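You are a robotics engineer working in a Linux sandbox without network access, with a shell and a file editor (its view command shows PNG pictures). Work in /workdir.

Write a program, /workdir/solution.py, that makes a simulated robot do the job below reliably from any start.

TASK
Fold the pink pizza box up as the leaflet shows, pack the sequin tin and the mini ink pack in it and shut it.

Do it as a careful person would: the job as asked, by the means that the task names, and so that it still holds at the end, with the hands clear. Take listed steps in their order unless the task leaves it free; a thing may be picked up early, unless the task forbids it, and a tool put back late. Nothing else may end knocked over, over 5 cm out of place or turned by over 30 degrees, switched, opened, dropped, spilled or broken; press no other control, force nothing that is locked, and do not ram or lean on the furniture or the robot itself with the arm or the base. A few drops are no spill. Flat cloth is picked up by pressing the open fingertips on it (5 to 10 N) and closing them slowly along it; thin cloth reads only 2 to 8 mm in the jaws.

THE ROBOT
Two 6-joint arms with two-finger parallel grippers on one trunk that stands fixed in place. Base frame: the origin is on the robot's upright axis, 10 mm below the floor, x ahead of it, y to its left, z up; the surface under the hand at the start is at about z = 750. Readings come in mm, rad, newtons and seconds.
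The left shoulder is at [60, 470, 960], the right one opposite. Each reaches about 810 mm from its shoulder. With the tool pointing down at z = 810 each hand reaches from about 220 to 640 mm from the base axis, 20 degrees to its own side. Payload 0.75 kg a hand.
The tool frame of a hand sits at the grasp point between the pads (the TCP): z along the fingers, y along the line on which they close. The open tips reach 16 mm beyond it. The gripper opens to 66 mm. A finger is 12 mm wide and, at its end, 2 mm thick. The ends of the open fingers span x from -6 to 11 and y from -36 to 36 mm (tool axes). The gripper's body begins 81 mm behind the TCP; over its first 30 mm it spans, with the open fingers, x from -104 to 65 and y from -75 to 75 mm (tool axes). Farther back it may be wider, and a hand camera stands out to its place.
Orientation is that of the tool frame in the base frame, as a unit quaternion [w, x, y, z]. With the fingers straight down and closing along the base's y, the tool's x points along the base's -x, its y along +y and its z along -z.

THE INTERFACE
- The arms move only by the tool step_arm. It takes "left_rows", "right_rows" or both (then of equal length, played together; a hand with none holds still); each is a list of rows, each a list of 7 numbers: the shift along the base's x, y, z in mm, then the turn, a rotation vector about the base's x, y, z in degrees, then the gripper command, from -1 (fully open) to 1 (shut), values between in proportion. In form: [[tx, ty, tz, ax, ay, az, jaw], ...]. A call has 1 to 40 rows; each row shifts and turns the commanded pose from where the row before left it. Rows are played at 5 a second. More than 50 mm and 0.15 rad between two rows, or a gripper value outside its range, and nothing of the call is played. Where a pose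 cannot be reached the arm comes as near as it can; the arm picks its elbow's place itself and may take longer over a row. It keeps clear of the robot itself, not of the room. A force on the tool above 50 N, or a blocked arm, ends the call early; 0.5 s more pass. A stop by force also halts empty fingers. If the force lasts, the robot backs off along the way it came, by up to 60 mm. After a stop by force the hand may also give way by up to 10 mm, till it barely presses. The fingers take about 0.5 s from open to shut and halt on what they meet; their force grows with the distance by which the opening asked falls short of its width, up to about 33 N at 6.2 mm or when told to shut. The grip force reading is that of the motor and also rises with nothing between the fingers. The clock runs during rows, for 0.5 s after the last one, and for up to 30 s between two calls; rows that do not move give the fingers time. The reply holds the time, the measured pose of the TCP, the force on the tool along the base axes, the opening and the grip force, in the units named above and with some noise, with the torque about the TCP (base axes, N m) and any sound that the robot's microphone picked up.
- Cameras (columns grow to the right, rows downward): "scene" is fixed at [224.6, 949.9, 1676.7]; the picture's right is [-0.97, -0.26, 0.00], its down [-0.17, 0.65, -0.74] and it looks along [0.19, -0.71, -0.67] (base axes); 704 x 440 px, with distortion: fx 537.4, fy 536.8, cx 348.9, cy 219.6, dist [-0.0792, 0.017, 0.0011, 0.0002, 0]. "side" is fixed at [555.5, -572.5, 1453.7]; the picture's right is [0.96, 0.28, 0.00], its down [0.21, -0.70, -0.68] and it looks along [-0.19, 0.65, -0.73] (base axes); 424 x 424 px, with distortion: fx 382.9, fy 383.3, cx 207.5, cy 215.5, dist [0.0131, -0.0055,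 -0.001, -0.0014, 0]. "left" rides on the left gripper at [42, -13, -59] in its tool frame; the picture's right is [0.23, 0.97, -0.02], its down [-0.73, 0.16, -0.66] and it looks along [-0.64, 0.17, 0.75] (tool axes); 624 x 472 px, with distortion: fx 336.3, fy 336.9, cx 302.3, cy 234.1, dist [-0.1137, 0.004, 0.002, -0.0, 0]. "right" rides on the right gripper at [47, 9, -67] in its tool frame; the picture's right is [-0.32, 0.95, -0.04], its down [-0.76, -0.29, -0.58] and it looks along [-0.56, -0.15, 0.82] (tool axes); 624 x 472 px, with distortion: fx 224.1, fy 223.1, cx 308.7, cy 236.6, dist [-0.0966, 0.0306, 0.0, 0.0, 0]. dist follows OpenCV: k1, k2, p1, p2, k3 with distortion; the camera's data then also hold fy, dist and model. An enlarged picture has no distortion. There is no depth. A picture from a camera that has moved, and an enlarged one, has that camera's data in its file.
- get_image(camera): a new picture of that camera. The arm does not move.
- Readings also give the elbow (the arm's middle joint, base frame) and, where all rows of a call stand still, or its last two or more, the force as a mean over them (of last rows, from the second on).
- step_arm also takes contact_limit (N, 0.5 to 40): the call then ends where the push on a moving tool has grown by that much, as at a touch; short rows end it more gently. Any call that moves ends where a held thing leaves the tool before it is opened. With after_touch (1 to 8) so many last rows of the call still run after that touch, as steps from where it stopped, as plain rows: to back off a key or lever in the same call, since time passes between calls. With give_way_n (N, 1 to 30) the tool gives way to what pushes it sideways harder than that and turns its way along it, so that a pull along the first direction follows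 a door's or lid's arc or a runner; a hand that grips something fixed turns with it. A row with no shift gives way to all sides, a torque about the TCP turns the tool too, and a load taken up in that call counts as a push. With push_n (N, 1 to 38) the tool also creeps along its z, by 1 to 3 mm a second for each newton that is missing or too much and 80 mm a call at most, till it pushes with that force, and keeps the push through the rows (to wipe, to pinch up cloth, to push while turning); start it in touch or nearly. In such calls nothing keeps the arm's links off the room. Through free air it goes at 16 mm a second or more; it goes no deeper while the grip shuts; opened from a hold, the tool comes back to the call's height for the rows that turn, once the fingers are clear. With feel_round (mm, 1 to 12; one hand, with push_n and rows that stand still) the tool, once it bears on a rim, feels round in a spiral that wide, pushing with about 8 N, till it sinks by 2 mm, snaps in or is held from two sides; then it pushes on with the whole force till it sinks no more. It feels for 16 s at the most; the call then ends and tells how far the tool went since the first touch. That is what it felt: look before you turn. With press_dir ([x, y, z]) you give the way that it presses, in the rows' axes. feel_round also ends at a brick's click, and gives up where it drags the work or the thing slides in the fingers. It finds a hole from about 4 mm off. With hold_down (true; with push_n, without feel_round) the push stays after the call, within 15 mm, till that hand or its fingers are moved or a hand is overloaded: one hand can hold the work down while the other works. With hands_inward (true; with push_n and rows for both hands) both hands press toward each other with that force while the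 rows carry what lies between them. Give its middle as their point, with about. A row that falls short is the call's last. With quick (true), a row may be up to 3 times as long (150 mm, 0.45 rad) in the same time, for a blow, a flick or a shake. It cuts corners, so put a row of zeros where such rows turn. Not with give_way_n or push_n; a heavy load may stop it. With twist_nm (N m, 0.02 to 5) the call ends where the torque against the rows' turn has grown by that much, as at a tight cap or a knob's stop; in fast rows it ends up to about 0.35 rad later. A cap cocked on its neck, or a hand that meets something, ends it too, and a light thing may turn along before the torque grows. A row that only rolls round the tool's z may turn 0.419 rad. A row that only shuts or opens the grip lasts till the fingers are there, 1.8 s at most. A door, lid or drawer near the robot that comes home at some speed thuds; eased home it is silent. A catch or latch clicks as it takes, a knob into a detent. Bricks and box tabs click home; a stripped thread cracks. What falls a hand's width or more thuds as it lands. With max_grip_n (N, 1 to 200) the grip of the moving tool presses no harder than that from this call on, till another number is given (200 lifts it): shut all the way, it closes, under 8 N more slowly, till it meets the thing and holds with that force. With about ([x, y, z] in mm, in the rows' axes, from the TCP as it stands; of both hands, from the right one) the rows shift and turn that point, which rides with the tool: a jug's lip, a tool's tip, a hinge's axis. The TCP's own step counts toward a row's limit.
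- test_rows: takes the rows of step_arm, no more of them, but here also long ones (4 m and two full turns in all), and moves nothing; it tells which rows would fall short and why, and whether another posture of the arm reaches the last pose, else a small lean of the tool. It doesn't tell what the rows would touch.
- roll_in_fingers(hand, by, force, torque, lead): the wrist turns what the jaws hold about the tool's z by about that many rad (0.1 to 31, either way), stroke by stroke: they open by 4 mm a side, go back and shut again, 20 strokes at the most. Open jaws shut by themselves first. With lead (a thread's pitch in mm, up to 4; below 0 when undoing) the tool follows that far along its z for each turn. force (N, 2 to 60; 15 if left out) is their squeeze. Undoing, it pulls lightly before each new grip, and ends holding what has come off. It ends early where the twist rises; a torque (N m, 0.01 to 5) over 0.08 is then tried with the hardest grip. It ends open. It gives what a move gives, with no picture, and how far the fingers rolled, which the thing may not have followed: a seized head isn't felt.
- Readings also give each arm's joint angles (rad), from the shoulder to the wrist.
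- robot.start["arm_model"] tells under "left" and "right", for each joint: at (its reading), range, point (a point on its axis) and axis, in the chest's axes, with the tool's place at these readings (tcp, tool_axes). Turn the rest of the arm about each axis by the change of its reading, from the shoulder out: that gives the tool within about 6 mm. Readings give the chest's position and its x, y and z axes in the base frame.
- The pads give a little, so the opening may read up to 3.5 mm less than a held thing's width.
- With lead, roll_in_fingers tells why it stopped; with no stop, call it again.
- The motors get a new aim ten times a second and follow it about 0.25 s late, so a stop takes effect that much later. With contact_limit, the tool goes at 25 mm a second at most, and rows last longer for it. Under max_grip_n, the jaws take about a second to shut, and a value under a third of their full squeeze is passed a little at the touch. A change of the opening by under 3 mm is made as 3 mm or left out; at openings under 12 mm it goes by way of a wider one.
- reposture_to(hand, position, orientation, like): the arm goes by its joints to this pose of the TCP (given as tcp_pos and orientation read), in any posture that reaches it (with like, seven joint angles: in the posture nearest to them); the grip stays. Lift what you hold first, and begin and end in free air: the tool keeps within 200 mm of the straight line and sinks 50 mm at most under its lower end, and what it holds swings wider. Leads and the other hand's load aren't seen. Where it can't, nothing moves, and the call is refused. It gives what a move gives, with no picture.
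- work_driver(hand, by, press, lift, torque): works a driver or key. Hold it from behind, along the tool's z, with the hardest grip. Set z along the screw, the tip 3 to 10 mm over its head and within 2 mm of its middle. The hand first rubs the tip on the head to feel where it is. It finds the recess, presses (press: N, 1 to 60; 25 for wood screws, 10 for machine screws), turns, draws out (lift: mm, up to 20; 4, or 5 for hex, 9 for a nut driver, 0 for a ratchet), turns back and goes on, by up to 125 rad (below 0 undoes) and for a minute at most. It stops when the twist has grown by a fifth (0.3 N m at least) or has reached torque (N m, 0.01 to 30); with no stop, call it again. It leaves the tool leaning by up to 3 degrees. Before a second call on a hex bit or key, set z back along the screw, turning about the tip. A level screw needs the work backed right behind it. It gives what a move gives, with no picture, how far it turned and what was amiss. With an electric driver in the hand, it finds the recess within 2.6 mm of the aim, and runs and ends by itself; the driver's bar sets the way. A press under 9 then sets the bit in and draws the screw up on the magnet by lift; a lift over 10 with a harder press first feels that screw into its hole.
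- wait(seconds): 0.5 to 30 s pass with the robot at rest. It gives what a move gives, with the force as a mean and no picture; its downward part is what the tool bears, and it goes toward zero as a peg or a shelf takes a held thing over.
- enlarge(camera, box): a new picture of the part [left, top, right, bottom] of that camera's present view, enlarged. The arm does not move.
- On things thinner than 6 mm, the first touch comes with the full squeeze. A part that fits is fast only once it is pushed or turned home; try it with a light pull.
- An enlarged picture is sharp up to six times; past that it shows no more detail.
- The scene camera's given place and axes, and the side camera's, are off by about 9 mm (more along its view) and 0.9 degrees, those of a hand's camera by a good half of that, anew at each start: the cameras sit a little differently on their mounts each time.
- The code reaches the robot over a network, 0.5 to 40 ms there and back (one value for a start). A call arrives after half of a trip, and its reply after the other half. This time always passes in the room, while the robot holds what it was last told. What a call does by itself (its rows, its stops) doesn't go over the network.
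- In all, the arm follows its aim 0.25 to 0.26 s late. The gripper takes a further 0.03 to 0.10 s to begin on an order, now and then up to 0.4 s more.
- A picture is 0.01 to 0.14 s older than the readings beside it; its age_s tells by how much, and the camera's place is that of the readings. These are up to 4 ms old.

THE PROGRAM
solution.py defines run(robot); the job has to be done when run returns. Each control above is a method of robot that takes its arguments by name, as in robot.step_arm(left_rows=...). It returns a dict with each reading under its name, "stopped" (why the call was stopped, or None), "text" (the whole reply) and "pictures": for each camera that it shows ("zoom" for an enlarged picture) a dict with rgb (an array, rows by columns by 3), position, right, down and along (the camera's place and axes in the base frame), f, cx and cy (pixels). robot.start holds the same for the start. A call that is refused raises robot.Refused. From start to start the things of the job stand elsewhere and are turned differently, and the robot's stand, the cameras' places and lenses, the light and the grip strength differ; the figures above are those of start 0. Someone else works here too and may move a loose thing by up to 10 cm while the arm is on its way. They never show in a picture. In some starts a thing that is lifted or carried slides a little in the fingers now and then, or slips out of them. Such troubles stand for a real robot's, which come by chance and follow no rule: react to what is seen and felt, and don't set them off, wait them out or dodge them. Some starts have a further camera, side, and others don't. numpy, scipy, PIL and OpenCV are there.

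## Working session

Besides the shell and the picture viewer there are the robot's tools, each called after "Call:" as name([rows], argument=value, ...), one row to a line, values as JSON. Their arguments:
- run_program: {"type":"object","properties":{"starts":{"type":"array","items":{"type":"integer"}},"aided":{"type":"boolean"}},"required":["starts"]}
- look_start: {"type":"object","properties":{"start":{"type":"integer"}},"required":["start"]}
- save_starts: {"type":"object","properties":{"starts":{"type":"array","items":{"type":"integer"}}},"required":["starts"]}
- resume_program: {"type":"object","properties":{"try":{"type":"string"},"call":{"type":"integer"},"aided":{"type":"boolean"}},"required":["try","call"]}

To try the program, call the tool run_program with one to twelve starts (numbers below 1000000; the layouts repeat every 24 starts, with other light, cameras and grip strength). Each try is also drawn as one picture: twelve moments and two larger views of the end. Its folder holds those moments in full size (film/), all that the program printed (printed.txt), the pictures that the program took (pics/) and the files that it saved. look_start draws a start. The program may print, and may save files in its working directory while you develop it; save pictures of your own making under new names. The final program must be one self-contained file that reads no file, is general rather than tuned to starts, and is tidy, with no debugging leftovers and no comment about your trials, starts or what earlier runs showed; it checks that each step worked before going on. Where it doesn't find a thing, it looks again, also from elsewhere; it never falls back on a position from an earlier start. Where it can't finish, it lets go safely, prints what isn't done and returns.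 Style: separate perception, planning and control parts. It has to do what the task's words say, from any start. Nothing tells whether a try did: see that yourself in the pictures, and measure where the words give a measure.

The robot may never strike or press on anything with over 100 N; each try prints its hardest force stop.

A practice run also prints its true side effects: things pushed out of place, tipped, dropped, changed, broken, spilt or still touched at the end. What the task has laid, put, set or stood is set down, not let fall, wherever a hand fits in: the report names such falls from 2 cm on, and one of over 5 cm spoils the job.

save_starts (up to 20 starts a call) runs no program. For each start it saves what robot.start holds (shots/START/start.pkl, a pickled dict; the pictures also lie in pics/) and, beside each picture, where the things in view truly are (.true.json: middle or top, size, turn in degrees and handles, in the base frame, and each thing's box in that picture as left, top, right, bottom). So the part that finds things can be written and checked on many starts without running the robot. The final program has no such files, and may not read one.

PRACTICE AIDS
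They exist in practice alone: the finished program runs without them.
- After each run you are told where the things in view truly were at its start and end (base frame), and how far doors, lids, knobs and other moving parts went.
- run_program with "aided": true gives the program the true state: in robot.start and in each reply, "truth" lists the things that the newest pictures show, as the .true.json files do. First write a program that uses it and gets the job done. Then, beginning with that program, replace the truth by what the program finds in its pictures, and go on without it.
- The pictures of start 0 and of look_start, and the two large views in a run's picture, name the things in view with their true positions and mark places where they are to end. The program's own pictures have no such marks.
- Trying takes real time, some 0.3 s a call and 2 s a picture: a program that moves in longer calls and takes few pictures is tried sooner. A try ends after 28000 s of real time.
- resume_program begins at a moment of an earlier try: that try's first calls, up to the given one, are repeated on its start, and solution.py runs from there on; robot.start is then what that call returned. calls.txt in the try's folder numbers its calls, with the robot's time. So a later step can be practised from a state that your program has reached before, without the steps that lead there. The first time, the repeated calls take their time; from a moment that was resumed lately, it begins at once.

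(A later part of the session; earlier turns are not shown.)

```bash
cd /workdir && ls && cat src/a_base.py src/b_cam.py src/x_lib.py && cat dev/x.sh
```

```text
dev
pics
runs
shots
solution.py
src
start0
import cv2
import numpy as np
from scipy.optimize import least_squares
from scipy.spatial.transform import Rotation

X, Y, Z = np.eye(3)


def rot(axis, degrees):
    return Rotation.from_rotvec(np.asarray(axis, float) * np.radians(degrees)).as_matrix()


def exp(v):
    return cv2.Rodrigues(np.asarray(v, float))[0]


def log(R):
    return Rotation.from_matrix(R).as_rotvec()


def unit(v):
    v = np.asarray(v, float)
    return v / np.linalg.norm(v)


def pose(R=np.eye(3), p=(0, 0, 0)):
    T = np.eye(4)
    T[:3, :3], T[:3, 3] = R, p
    return T


def inv(T):
    return pose(T[:3, :3].T, -T[:3, :3].T @ T[:3, 3])


def apply(T, P):
    return np.asarray(P, float) @ T[:3, :3].T + T[:3, 3]


def ry(a):
    c, s = np.cos(a), np.sin(a)
    return np.array([[c, 0, s], [0, 1, 0], [-s, 0, c]])


def rz(a):
    c, s = np.cos(a), np.sin(a)
    return np.array([[c, -s, 0], [s, c, 0], [0, 0, 1]])

SHOULDER = {'left': np.array([60., 470, 960]), 'right': np.array([60., -470, 960])}
UPPER = np.array([59.55, 0, 300.])

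def joints(r, hand):
    q = np.delete(np.array(r[hand + '_joint angles']), 2)
    if hand == 'left': q[[0, 3, 5]] *= -1
    return q

def fk(hand, q, full=False):
    R1 = rz(q[0]); R2 = R1 @ ry(q[1]); R3 = R2 @ ry(q[2]); R4 = R3 @ rz(q[3]); R5 = R4 @ ry(q[4]); R6 = R5 @ rz(q[5])
    s = SHOULDER[hand]; e = s + R2 @ UPPER; w = e + 300 * R3[:, 2]
    T = pose(R6, w + 200 * R6[:, 2])
    if full: return T, np.array([s, s, e, w, w, w]), np.array([Z, R1[:, 1], R1[:, 1], R3[:, 2], R4[:, 1], R5[:, 2]])
    return T

def ik(hand, T):
    w = T[:3, 3] - 200 * T[:3, 2] - SHOULDER[hand]
    d = np.linalg.norm(w); a = np.linalg.norm(UPPER); off = np.arctan2(UPPER[0], UPPER[2])
    c = (d * d - a * a - 300 ** 2) / (2 * a * 300)
    if abs(c) > 1: return None
    e = np.arccos(c); q0 = np.arctan2(w[1], w[0])
    q1 = np.arctan2(np.hypot(*w[:2]), w[2]) - np.arctan2(300 * np.sin(e), a + 300 * c) - off
    q2 = e + off
    M = (rz(q0) @ ry(q1 + q2)).T @ T[:3, :3]
    return np.array([q0, q1, q2, np.arctan2(M[1, 2], M[0, 2]), np.arccos(np.clip(M[2, 2], -1, 1)), np.arctan2(M[2, 1], -M[2, 0])])

def read_pose(r, hand):
    w, x, y, z = r[hand + '_orientation']
    return pose(Rotation.from_quat([x, y, z, w]).as_matrix(), r[hand + '_tcp_pos'])

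def tool(z, y):
    z = unit(z); y = unit(np.asarray(y, float) - z * np.dot(y, z))
    return np.array([np.cross(y, z), y, z]).T
DOWN = tool(-Z, Y)

def grav(h,q):
    T,P,A=fk(h,q,True); w=P[3]; e=P[2]; s=P[0]
    M=[(1,(s+e)/2,.8),(2,(e+w)/2,.75),(5,w+T[:3,2]*90-T[:3,0]*12,.75)]
    return np.array([sum(np.cross(c-P[j],[0,0,-9.81*m])@A[j]/1000 for k,c,m in M if k>=j) for j in range(6)])
from a_base import *

CARD = 1.6
HALF = [(0, -171.3), (27.5, -171.3), (29.5, -173.3), (60.5, -173.3), (62.5, -171.3), (76.2, -171.3), (79.2, -121.4), (83.5, -121.6), (122, -121.6), (132, -101), (132, -62.3), (133, -62.2), (133, 62.2),
        (132, 62.3), (132, 99.5), (122, 118.6), (83.5, 118.6), (78, 121.7), (86, 123.2), (95.5, 129.5), (105, 140), (114, 154), (123.2, 171.3), (123.2, 216.3), (78, 233.5), (78, 238.6), (73.7, 238.6), (61.7, 282.7), (0, 282.7)]
OUTLINE = np.array(HALF + [(-x, y) for x, y in HALF[-2:0:-1]], float)


class View:
    def __init__(self, pic):
        self.rgb = pic['rgb']
        U, _, V = np.linalg.svd(np.array([pic['right'], pic['down'], pic['along']], float).T)
        self.T = pose(U @ V, pic['position'])
        self.f = np.array([pic['f'], pic.get('fy', pic['f'])], float)
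        self.c = np.array([pic['cx'], pic['cy']], float)
        self.dist = np.array(pic.get('dist', np.zeros(5)), float)
        self.size = np.array(self.rgb.shape[1::-1])
        smooth = cv2.GaussianBlur(self.rgb.astype(np.float32), (0, 0), 0.8)
        logs = np.log(smooth + 8)
        self.pink = logs @ np.float32([0.45, -1, 0.55])
        self.grey = smooth.mean(2)

    def pixels(self, C):
        k1, k2, p1, p2, k3 = self.dist
        z = np.maximum(C[..., 2], 1.0)
        x, y = C[..., 0] / z, C[..., 1] / z
        r2 = np.minimum(x * x + y * y, 2.6)
        k = 1 + r2 * (k1 + r2 * (k2 + r2 * k3))
        u = x * k + 2 * p1 * x * y + p2 * (r2 + 2 * x * x)
        v = y * k + 2 * p2 * x * y + p1 * (r2 + 2 * y * y)
        return np.stack([u, v], -1) * self.f + self.c

    def project(self, P, T=None):
        return self.pixels(apply(inv(self.T if T is None else T), P))

    def inside(self, uv, margin=2):
        return np.all((uv > margin) & (uv < self.size - 1 - margin), -1)


def sample(img, uv):
    return cv2.remap(img, uv[..., 0].astype(np.float32), uv[..., 1].astype(np.float32), cv2.INTER_LINEAR, borderMode=cv2.BORDER_REPLICATE)


def outline_points(step=5):
    P, N = [], []
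    for a, b in zip(OUTLINE, np.roll(OUTLINE, -1, 0)):
        n = int(np.linalg.norm(b - a) / step)
        d = unit(b - a)
        for t in (np.arange(n) + .5) / max(n, 1):
            P.append([*(a + t * (b - a)), CARD]); N.append([d[1], -d[0], 0])
    return np.array(P), np.array(N)


def fit_flat(v, T0, reach=(50, 30, 16, 8, 4, 3)):
    """T0: camera in box frame"""
    P, N = outline_points()
    x = np.zeros(6)
    at = lambda x: T0 @ pose(exp(x[:3]), x[3:])
    for w in reach:
        T = at(x)
        uv = v.project(P, T); t = v.project(P + np.cross(Z, N), T) - uv
        n = np.stack([t[:, 1], -t[:, 0]], 1); n /= np.linalg.norm(n, axis=1)[:, None]
        n *= np.sign(((v.project(P + N, T) - uv) * n).sum(1))[:, None]
        k = max(3, min(w // 2, 8))
        s = np.arange(-w - k, w + k + .1, .5)
        U = uv[:, None] + n[:, None] * s[None, :, None]
        F = sample(v.pink, U); G = sample(v.grey, U)
        ker = np.r_[np.ones(2 * k), 0, -np.ones(2 * k)].astype('f4')[None] / (2 * k)
        D = cv2.filter2D(F, -1, ker)
        ok = cv2.erode(((G > 45) & v.inside(U)).astype('u1'), np.ones((1, 2 * k + 1))) > 0
        D = np.where(ok, D, 0)[:, 2 * k:-2 * k]
        i = D.argmax(1); good = (D.max(1) > .08) & (apply(inv(T), P)[:, 2] > 30)
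        j = np.clip(i, 2, D.shape[1] - 3); a, b, c = (D[np.arange(len(j)), j + o] for o in (-2, 0, 2))
        hit = (uv + n * (s[2 * k:-2 * k][j] + np.clip(.5 * (a - c) / np.minimum(a - 2 * b + c, -1e-6), -1, 1))[:, None])[good]
        f = lambda x: np.r_[((v.project(P[good], at(x)) - hit) * n[good]).sum(1), x[:3] / .08, x[3:] / 15]
        sol = least_squares(f, x, loss='cauchy', f_scale=max(.6, w / 8), x_scale=[.01] * 3 + [2] * 3); x = sol.x
    return at(x), sol.fun[:-6], hit
import pickle,glob
np.set_printoptions(precision=1,suppress=True,linewidth=200)
OFF={'left':np.radians([0.2,0.24,-0.33,1.4,1.97,-2.23]),'right':np.radians([1.35,0.09,-0.51,1.1,-3.41,-3.22])}
RESUME=None
_print=print; QUIET=[False]
def print(*a):
    if not QUIET[0]: _print(*a)
def fric(h,q,t):
    g=grav(h,q)
    return np.radians([.18,0.41+.115*abs(g[1]-t[1]),.5,.17,.28,.19]),np.radians([0,-1.25-.18*(g[1]-6),-.42,-.8*g[3],.06-.4*g[4],0])
KP=np.array([150,210,220,50,60,20.])
class Rig:
    def __init__(s,robot):
        s.robot=robot; s.old=[]
        if RESUME: s.old=pickle.load(open(glob.glob(f'/workdir/runs/{RESUME[0]}*/log.pkl')[0],'rb'))[:RESUME[1]+1]; QUIET[0]=True
        s.r=s.old[0][2] if RESUME else robot.start; s.log=[('start',{},s.r,None)]
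        s.cams={c:p for c,p in s.r['pictures'].items() if c not in SHOULDER}
        s.cmd={}; s.want={}; s.q={}; s.dir={}; s.tau={h:0 for h in SHOULDER}; s.trim={h:np.zeros(6) for h in SHOULDER}
        s.jaw={h:-1 for h in SHOULDER}
        s.T={}; s.upd(s.r)
        for h,sg in (('left',1),('right',-1)):
            T=pose(DOWN,[340,sg*230,980]); s.cmd[h]=T
            s.call('reposture_to',hand=h,position=T[:3,3].tolist(),orientation=[0,0,1,0])
            s.q[h]=joints(s.r,h); s.want[h]=s.meas(h); s.dir[h]=np.zeros(6)
    def upd(s,r):
        s.fresh=[]
        for t in r.get('truth',[]): n=t['name'].replace('pink pizza box ',''); s.T[n]=t; s.fresh.append(n)
    def call(s,n,**k):
        if len(s.log)<len(s.old): r=s.old[len(s.log)][2]; assert s.old[len(s.log)][0]==n
        else: QUIET[0]=False; r=getattr(s.robot,n)(**k)
        s.upd(r)
        if 'left_tcp_pos' in r: s.r=r
        if r['stopped']: s.log.append((n,k,r,None)); raise Exception('STOPPED '+r['stopped'])
        for key in r:
            if not key.startswith(('left_','right_','chest','time','text','stopped','truth','pictures','taken','stops')) and 'allow a turn' not in key and n!='enlarge': print(key,r[key])
        s.log.append((n,k,r,{h:s.cmd[h].copy() for h in s.cmd})); return r
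    def meas(s,h):
        "true pose of tip frame"
        return fk(h,joints(s.r,h)+OFF[h])@pose(p=[0,0,16])
    def rows(s,h,path,jaw,v,w,F=(0,0,0),at=0):
        rows=[]
        if jaw is not None: s.jaw[h]=1-jaw/33
        for T,f in zip(path,np.broadcast_to(F,(len(path),3))):
            C=s.want[h]; dp=T[:3,3]-C[:3,3]; dr=log(T[:3,:3]@C[:3,:3].T)
            n=int(np.ceil(max(np.linalg.norm(dp)/v,np.degrees(np.linalg.norm(dr))/w,1e-6)))
            for t in np.arange(1,n+1)/n:
                W=pose(exp(dr*t)@C[:3,:3],C[:3,3]+dp*t); q=ik(h,W@pose(p=[0,0,-16]))
                if q is None: raise Exception(f'UNREACHABLE {h} {W[:3,3]}')
                alt=q*[1,1,1,1,-1,1]+[0,0,0,np.pi,0,np.pi]; alt[3:]=(alt[3:]+np.pi)%(2*np.pi)-np.pi
                q=min((q,alt),key=lambda a:abs(a-s.q[h]).sum())-OFF[h]
                if abs(q-s.q[h]).max()>.6 or abs(q[[3,5]]).max()>3.03 or q[4]>2.19 or q[1]>1.22: print('JOINT',h,np.degrees(q))
                _,P,A=fk(h,q,True); tau=np.cross(A,W[:3,3]+at*W[:3,1]-P)@f/1000
                s.dir[h]=np.clip(s.dir[h]+(q-s.q[h]+(tau-s.tau[h])/KP)/np.radians(.06),-1,1); s.q[h]=q; s.tau[h]=tau
                band,bias=fric(h,q,tau); K=fk(h,q+s.trim[h]+bias+band*s.dir[h]+tau/KP)
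                d=np.r_[K[:3,3]-s.cmd[h][:3,3],np.degrees(log(K[:3,:3]@s.cmd[h][:3,:3].T))]; s.cmd[h]=K
                m=int(np.ceil(max(np.linalg.norm(d[:3])/49,np.linalg.norm(d[3:])/8.5,1e-6)))
                rows+=[[*map(float,d/m),s.jaw[h]]]*m
            s.want[h]=T.copy()
        return rows
    def go(s,h,path,jaw=None,v=25,w=6,F=(0,0,0),at=0,**k):
        if isinstance(path,np.ndarray): path=[path]
        rows=s.rows(h,path,jaw,v,w,F,at)
        for i in range(0,len(rows),40): r=s.call('step_arm',**{h+'_rows':rows[i:i+40]},**k)
        return r
    def learn(s,h): s.trim[h]=np.clip(s.trim[h]+.8*(s.q[h]-joints(s.r,h)),-.01,.01)
    def by(s,h,d,**k): return s.go(h,pose(p=d)@s.want[h],**k)
    def show(s,h,tag='',B=None):
        M=s.meas(h);C=s.want[h]; B=s.box() if B is None else B
        b=s.T['pink pizza box']; ab=lambda n:''.join(w[0] for w in n.split()).upper()
        f=lambda a:' '.join('%.0f'%x for x in a); f1=lambda a:' '.join('%.1f'%x for x in a)
        print(len(s.log)-1,tag,h[0],f1(apply(inv(B),M[:3,3])),'e',f1(B[:3,:3].T@(M[:3,3]-C[:3,3])),'F',f(s.r[h+'_force']),'w%.1f/%.0f'%(s.r[h+'_grip_width'],s.r[h+'_grip_force']),
          'box',f([*b['centre'],b['yaw'],b['tilt']]),' '.join(f"{ab(n)}={t['now']:.0f}" for n,t in sorted(s.T.items()) if 'now' in t and n in s.fresh and abs(t['now'])>.5))
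    def pic(s,c): return s.call('get_image',camera=c)['pictures'][c]
    def zoom(s,c,p,r):
        P=s.cams[c]
        d=np.array([P['right'],P['down'],P['along']])@(np.array(p)-P['position']); u=d[:2]/d[2]; u=u*(1+P['dist'][0]*u@u)*P['f']+[P['cx'],P['cy']]; k=r*P['f']/d[2]
        H,W=P['rgb'].shape[:2]; a=k*W/H
        return s.call('enlarge',camera=c,box=[int(max(0,u[0]-a)),int(max(0,u[1]-k)),int(min(W,u[0]+a)),int(min(H,u[1]+k))])['pictures']['zoom']
    def box(s):
        b=s.T['pink pizza box']; return pose(rot(Z,b['yaw']),[*b['centre'][:2],740.2])
def run(robot):
    g=Rig(robot)
    try: main(g)
    finally: pickle.dump(g.log,open('log.pkl','wb'))
L,R_='left','right'
def att(yaw,lean=0,toward=0):
    "tool leaning (its top) by lean degrees toward azimuth; yaw 0: camera side at -x"
    return rot(rot(Z,toward)@Y,lean)@rot(Z,yaw)@DOWN
def drag(g,x,y,yaw,ty=-90):
    B=g.box(); G=pose(rot(Z,yaw),[x,y,B[2,3]]); K=lambda z:pose(att(ty),[0,50,z])
    g.go(L,[B@K(60),B@K(10)],jaw=66); g.go(L,B@K(1.6),v=3); g.go(L,[B@K(1.6)]*2,F=[0,0,-8])
    g.go(L,G@K(1.6),F=[0,0,-8],v=10); g.go(L,G@K(60))
HINGE={'right side':(pose(p=[81,30,0]),52,-90),'right lid wing':(pose(p=[77.2,190,0]),46,-90),'lid flap':(pose(rot(Z,90),[0,238.6,0]),44,-90),
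 'inner wall':(pose(rot(Z,-90),[0,-116.6,0]),54.7,90),'left side':(pose(rot(Z,180),[-81,30,0]),52,90),'left lid wing':(pose(rot(Z,180),[-77.2,190,0]),46,90)}
def hold(g,x,y,P=15,lean=30,h=R_,toward=-90,yaw=-90):
    B=g.box(); K=lambda z:B@pose(att(yaw,lean,toward),[x,y,z+6*np.sin(np.radians(lean))])
    g.go(h,[K(70),K(18),K(9)],jaw=66); g.learn(h); g.go(h,K(1.6),v=3); g.go(h,[K(1.6)]*2,F=[0,0,-P])
#!/bin/sh
# usage: x.sh < experiment
cd /workdir; (cat src/a_base.py src/x_lib.py; cat) > solution.py
```

```bash
cd /workdir && cat dev/e8.py dev/common.py dev/c2.py && ls runs dev start0/pics
```

```text
RESUME=('026',8)
def lift(g,name,P,delta,flip,a0,y,w0=62,tw=0,roll=0):
    hinge,depth,yaw=HINGE[name]; yaw*=flip; side=1 if yaw==-90 else -1
    def F(a,z,w,x): return H@pose(rot(Y,-a)@rot(X,roll)@att(yaw+tw),[x,y,z+6*abs(np.sin(np.radians(roll)))])@pose(p=[0,side*w/2,0])
    H=g.box()@hinge; x0=depth+6-w0
    g.go(L,[F(-3,16,w0,x0),F(-3,9,w0,x0)],jaw=w0); g.learn(L)
    if name not in g.fresh: g.pic(L)
    g.go(L,[F(-3,3.2,w0,x0),F(-3,3.2,w0,x0-8),F(min(a0,-2),2.,w0,x0-10)],v=3,F=[0,0,-6],at=side*33); x0-=10
    g.go(L,[F(a0,1.6,w0,x0)]*2,F=[[0,0,-P/2],[0,0,-P]],at=-side*25)
    w=w0-1.2
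    g.go(L,[F(b,1.6,w,x0) for b in (a0,a0,*np.arange(a0,.1,.3),.5,1.4)],F=[0,0,-P],at=-side*w/2,jaw=w0-delta); o='%.0f:%.0f'%(g.r['left_grip_force'],g.T[name]['now'])
    g.go(L,F(8,1.6,w,x0),F=[0,0,-P],at=-side*w/2,w=2); o+='>%.0f'%g.T[name]['now']
    g.go(L,F(8,4,w,x0),v=3); g.go(L,[F(8,10,66,x0),F(0,18,66,x0),F(-4,14,66,x0-14),F(-4,6,66,x0-14),F(-4,6,66,x0-14),F(-4,20,66,x0-14)],jaw=66,F=[0,0,-4])
    return o
def main(g):
    g.go(R_,pose(att(0),[300,-300,950]))
    drag(g,405,190,0)
    for P,delta,flip,a0 in ((22,3.5,1,-2.6),(14,3.1,1,-2.6),(22,3.5,-1,-2.6),(22,3.5,-1,-1.4)):
        g.go(L,g.box()@pose(att(0),[0,0,90])); g.go(L,g.box()@pose(att(-90*flip),[90,30,60]))
        o=[[lift(g,n,P,delta,flip,a0,y) for n in ('right side','left side')] for y in (-8,-3,3,8)]
        print(P,delta,flip,a0,'R',*[a[0] for a in o],'L',*[a[1] for a in o])
import json,glob,pickle,numpy as np
def truth(s):
    T={}
    for f in sorted(glob.glob(f'/workdir/shots/{s}/pics/*.true.json')):
        for t in json.load(open(f))['things']: T[t['name']]=t
    return T
def start(s): return pickle.load(open(f'/workdir/shots/{s}/start.pkl','rb'))
import sys; sys.path.append('/workdir/src')
np.set_printoptions(precision=2,suppress=True,linewidth=200)
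def loadlog(n): return pickle.load(open(sorted(glob.glob(f'/workdir/runs/{n}*'))[-1]+'/log.pkl','rb'))
from common import *; from b_cam import *
D=pickle.load(open('c1.pkl','rb'))
def grav(h,q):
    T,P,A=fk(h,q,True); w=P[3]; e=P[2]; s=P[0]
    M=[(1,(s+e)/2,.8),(2,(e+w)/2,.75),(5,w+T[:3,2]*90-T[:3,0]*12,.75)]
    return np.array([sum(np.cross(c-P[j],[0,0,-9.81*m])@A[j]/1000 for k,c,m in M if k>=j) for j in range(6)])
for h in SHOULDER:
    S=[d for d in D if d[0]==h]
    C=np.array([inv(read_pose(d[1],h))@d[3] for d in S]); print('mount std',C.std(0)[:3,3],C.std(0)[:3,:3].max(), 'fk-read',np.array([(inv(fk(h,joints(d[1],h)))@read_pose(d[1],h))[:3,3] for d in S]).std(0))
    C=inv(read_pose(S[0][1],h))@S[0][3]
    Q=[joints(d[1],h) for d in S]; G=[grav(h,q) for q in Q]; E=[ik(h,d[2])-q for d,q in zip(S,Q)]; E=np.array(E)-np.mean(E,0)
    for name,use in (('off',[1,1,0,0,1,0]),('off+sag',[1,1,1,0,1,0]),('off+sag+err',[1,1,1,1,1,0]),('all',[1,1,1,1,1,1])):
        sig=np.r_[[.03]*6,[.008]*3,[4]*3,[.005]*6,[.3]*6,[1e-5,1e-5,.005],[1]*3,[.01]*6]*np.repeat(use,6)
        def res(y):
            x=y*sig; r=[]
            for d,q,g,e in zip(S,Q,G,E):
                T=pose(exp(x[24:27]),x[27:30])@fk(h,q+x[:6]+x[12:18]*g+x[18:24]*e+x[30:36]*np.tanh(g/.05))@inv(fk(h,q))@read_pose(d[1],h)@C@pose(exp(x[6:9]),x[9:12])
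                tp=inv(C)@[0,0,16,1]
                r+=[*((T-d[4])@tp)[:3],*np.degrees(log(T[:3,:3]@d[4][:3,:3].T))*4]
            return np.r_[r,y]
        s=least_squares(res,np.zeros(36)); x=s.x*sig; r=s.fun[:-36].reshape(-1,6)
        print(h,name,'rms',r.std(0)/[1,1,1,4,4,4],'off',np.degrees(x[:6]),'cam',np.degrees(x[6:9]),x[9:12],'sag',np.degrees(x[12:18]),x[18:24],np.degrees(x[30:]))
dev:
a.png
b.png
c1.pkl
c1.py
c2.py
col.py
common.py
e1.py
e2.py
e3.py
e4.py
e5.py
e6.py
e7.py
e8.py
j1.py
j2.py
j3.py
j4.py
m0.png
m1.png
mont.py
plat.py
rect.npy
rect.py
top.py
wr.py
x.sh

runs:
003_start16
004_start17
005_start7
006_start7
007_start12
007_start18
007_start7
008_start7
009_start7
010_start7
011_start7
012_start7
013_start7
014_start7
015_start7
016_start7
017_start7
018_start7
019_start7
020_start7
021_start7
022_start7
023_start7
024_start7
025_start7
026_start7
027_start7
028_start7
029_start7

start0/pics:
000_left.json
000_left.png
000_right.json
000_right.png
000_scene.json
000_scene.png
000_side.json
000_side.png
```

View /workdir/start0/pics/000_scene.png

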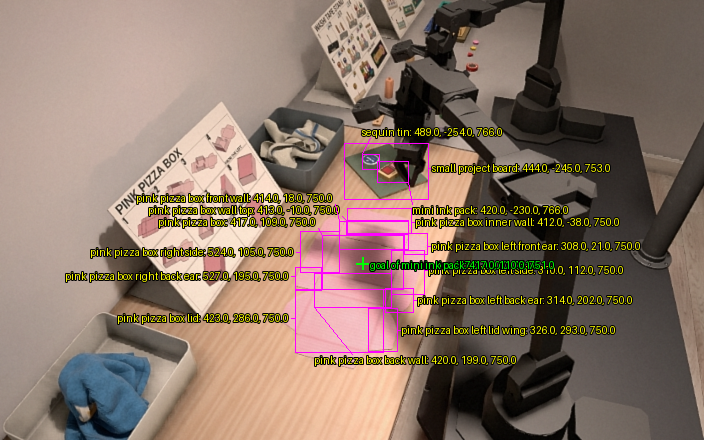

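```bash
cd /workdir && cat dev/top.py && python3 dev/top.py >/dev/null 2>&1; ls -la dev/*.png pics | head -30; cat dev/mont.py; ls runs/003_start16/pics runs/004_start17/pics
```

```text
from common import *
from b_cam import *
out=[]
for s in range(24):
    T=truth(s); st=start(s); z=T['pink pizza box']['centre'][2]
    xs,ys=np.meshgrid(np.arange(800,50,-3.),np.arange(750,-600,-3.),indexing='ij'); P=np.stack([xs,ys,0*xs+z],-1)
    im=np.zeros(xs.shape+(3,),np.uint8)
    for c in ('side','scene'):
        v=View(st['pictures'][c]); uv=v.project(P); m=v.inside(uv); a=sample(v.rgb,uv)
        m&=(a.mean(2)>60)|(im.mean(2)<60); im[m]=a[m]
    px=lambda x,y:(int((750-y)/3),int((800-x)/3))
    for sg in(1,-1): cv2.circle(im,px(60,470*sg),197,(0,255,255),1)
    cv2.line(im,px(170,600),px(170,-600),(255,0,0),1); cv2.line(im,px(550,20),px(550,-20),(255,0,0),2)
    cv2.putText(im,str(s),(3,18),0,.6,(255,255,0),2); out.append(im)
cv2.imwrite('/workdir/dev/a.png',np.vstack([np.hstack(out[i:i+4]) for i in range(0,24,4)])[:,:,::-1])
-rw-r--r-- 1 agent agent 4102882 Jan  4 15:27 dev/a.png
-rw-r--r-- 1 agent agent 2821689 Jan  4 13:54 dev/b.png
-rw-r--r-- 1 agent agent 4651107 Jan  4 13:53 dev/m0.png
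-rw-r--r-- 1 agent agent 4742443 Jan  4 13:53 dev/m1.png

pics:
total 8
drwxr-xr-x 2 agent agent 4096 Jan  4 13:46 .
drwxr-xr-x 8 agent agent 4096 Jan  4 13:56 ..
import sys,glob,cv2,numpy as np,os
# mont.py run pattern cols width [slice]
run=sorted(glob.glob(f'/workdir/runs/{sys.argv[1]}*'))[-1]
fs=sorted(sum([glob.glob(f'{run}/pics/*{p}*.png') if '/' not in p else glob.glob(f'{run}/{p}') for p in sys.argv[2].split(',')],[]))
if len(sys.argv)>5: fs=eval('fs['+sys.argv[5]+']') if ':' in sys.argv[5] else [fs[int(i)] for i in sys.argv[5].split(',')]
c=int(sys.argv[3]);w=int(sys.argv[4]);h=w*3//4
ims=[]
for f in fs:
    a=cv2.imread(f); s=min(w/a.shape[1],h/a.shape[0]); a=cv2.resize(a,None,fx=s,fy=s,interpolation=cv2.INTER_AREA)[:h,:w]
    o=np.zeros((h,w,3),np.uint8);o[:a.shape[0],:a.shape[1]]=a; cv2.putText(o,os.path.basename(f)[:-4],(3,14),0,.5,(0,255,255));ims.append(o)
while len(ims)%c: ims.append(ims[0]*0)
cv2.imwrite('/workdir/dev/a.png',np.vstack([np.hstack(ims[i:i+c]) for i in range(0,len(ims),c)]))
runs/003_start16/pics:
000_left.json
000_left.png
000_right.json
000_right.png
000_scene.json
000_scene.png
000_side.json
000_side.png
001_zoom.json
001_zoom.png
002_zoom.json
002_zoom.png
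003_zoom.json
003_zoom.png
004_zoom.json
004_zoom.png
005_zoom.json
005_zoom.png
006_zoom.json
006_zoom.png
007_zoom.json
007_zoom.png
008_zoom.json
008_zoom.png
009_zoom.json
009_zoom.png

runs/004_start17/pics:
000_left.json
000_left.png
000_right.json
000_right.png
000_scene.json
000_scene.png
000_side.json
000_side.png
017_left.json
017_left.png
019_zoom.json
019_zoom.png
021_left.json
021_left.png
022_side.json
022_side.png
023_scene.json
023_scene.png
```

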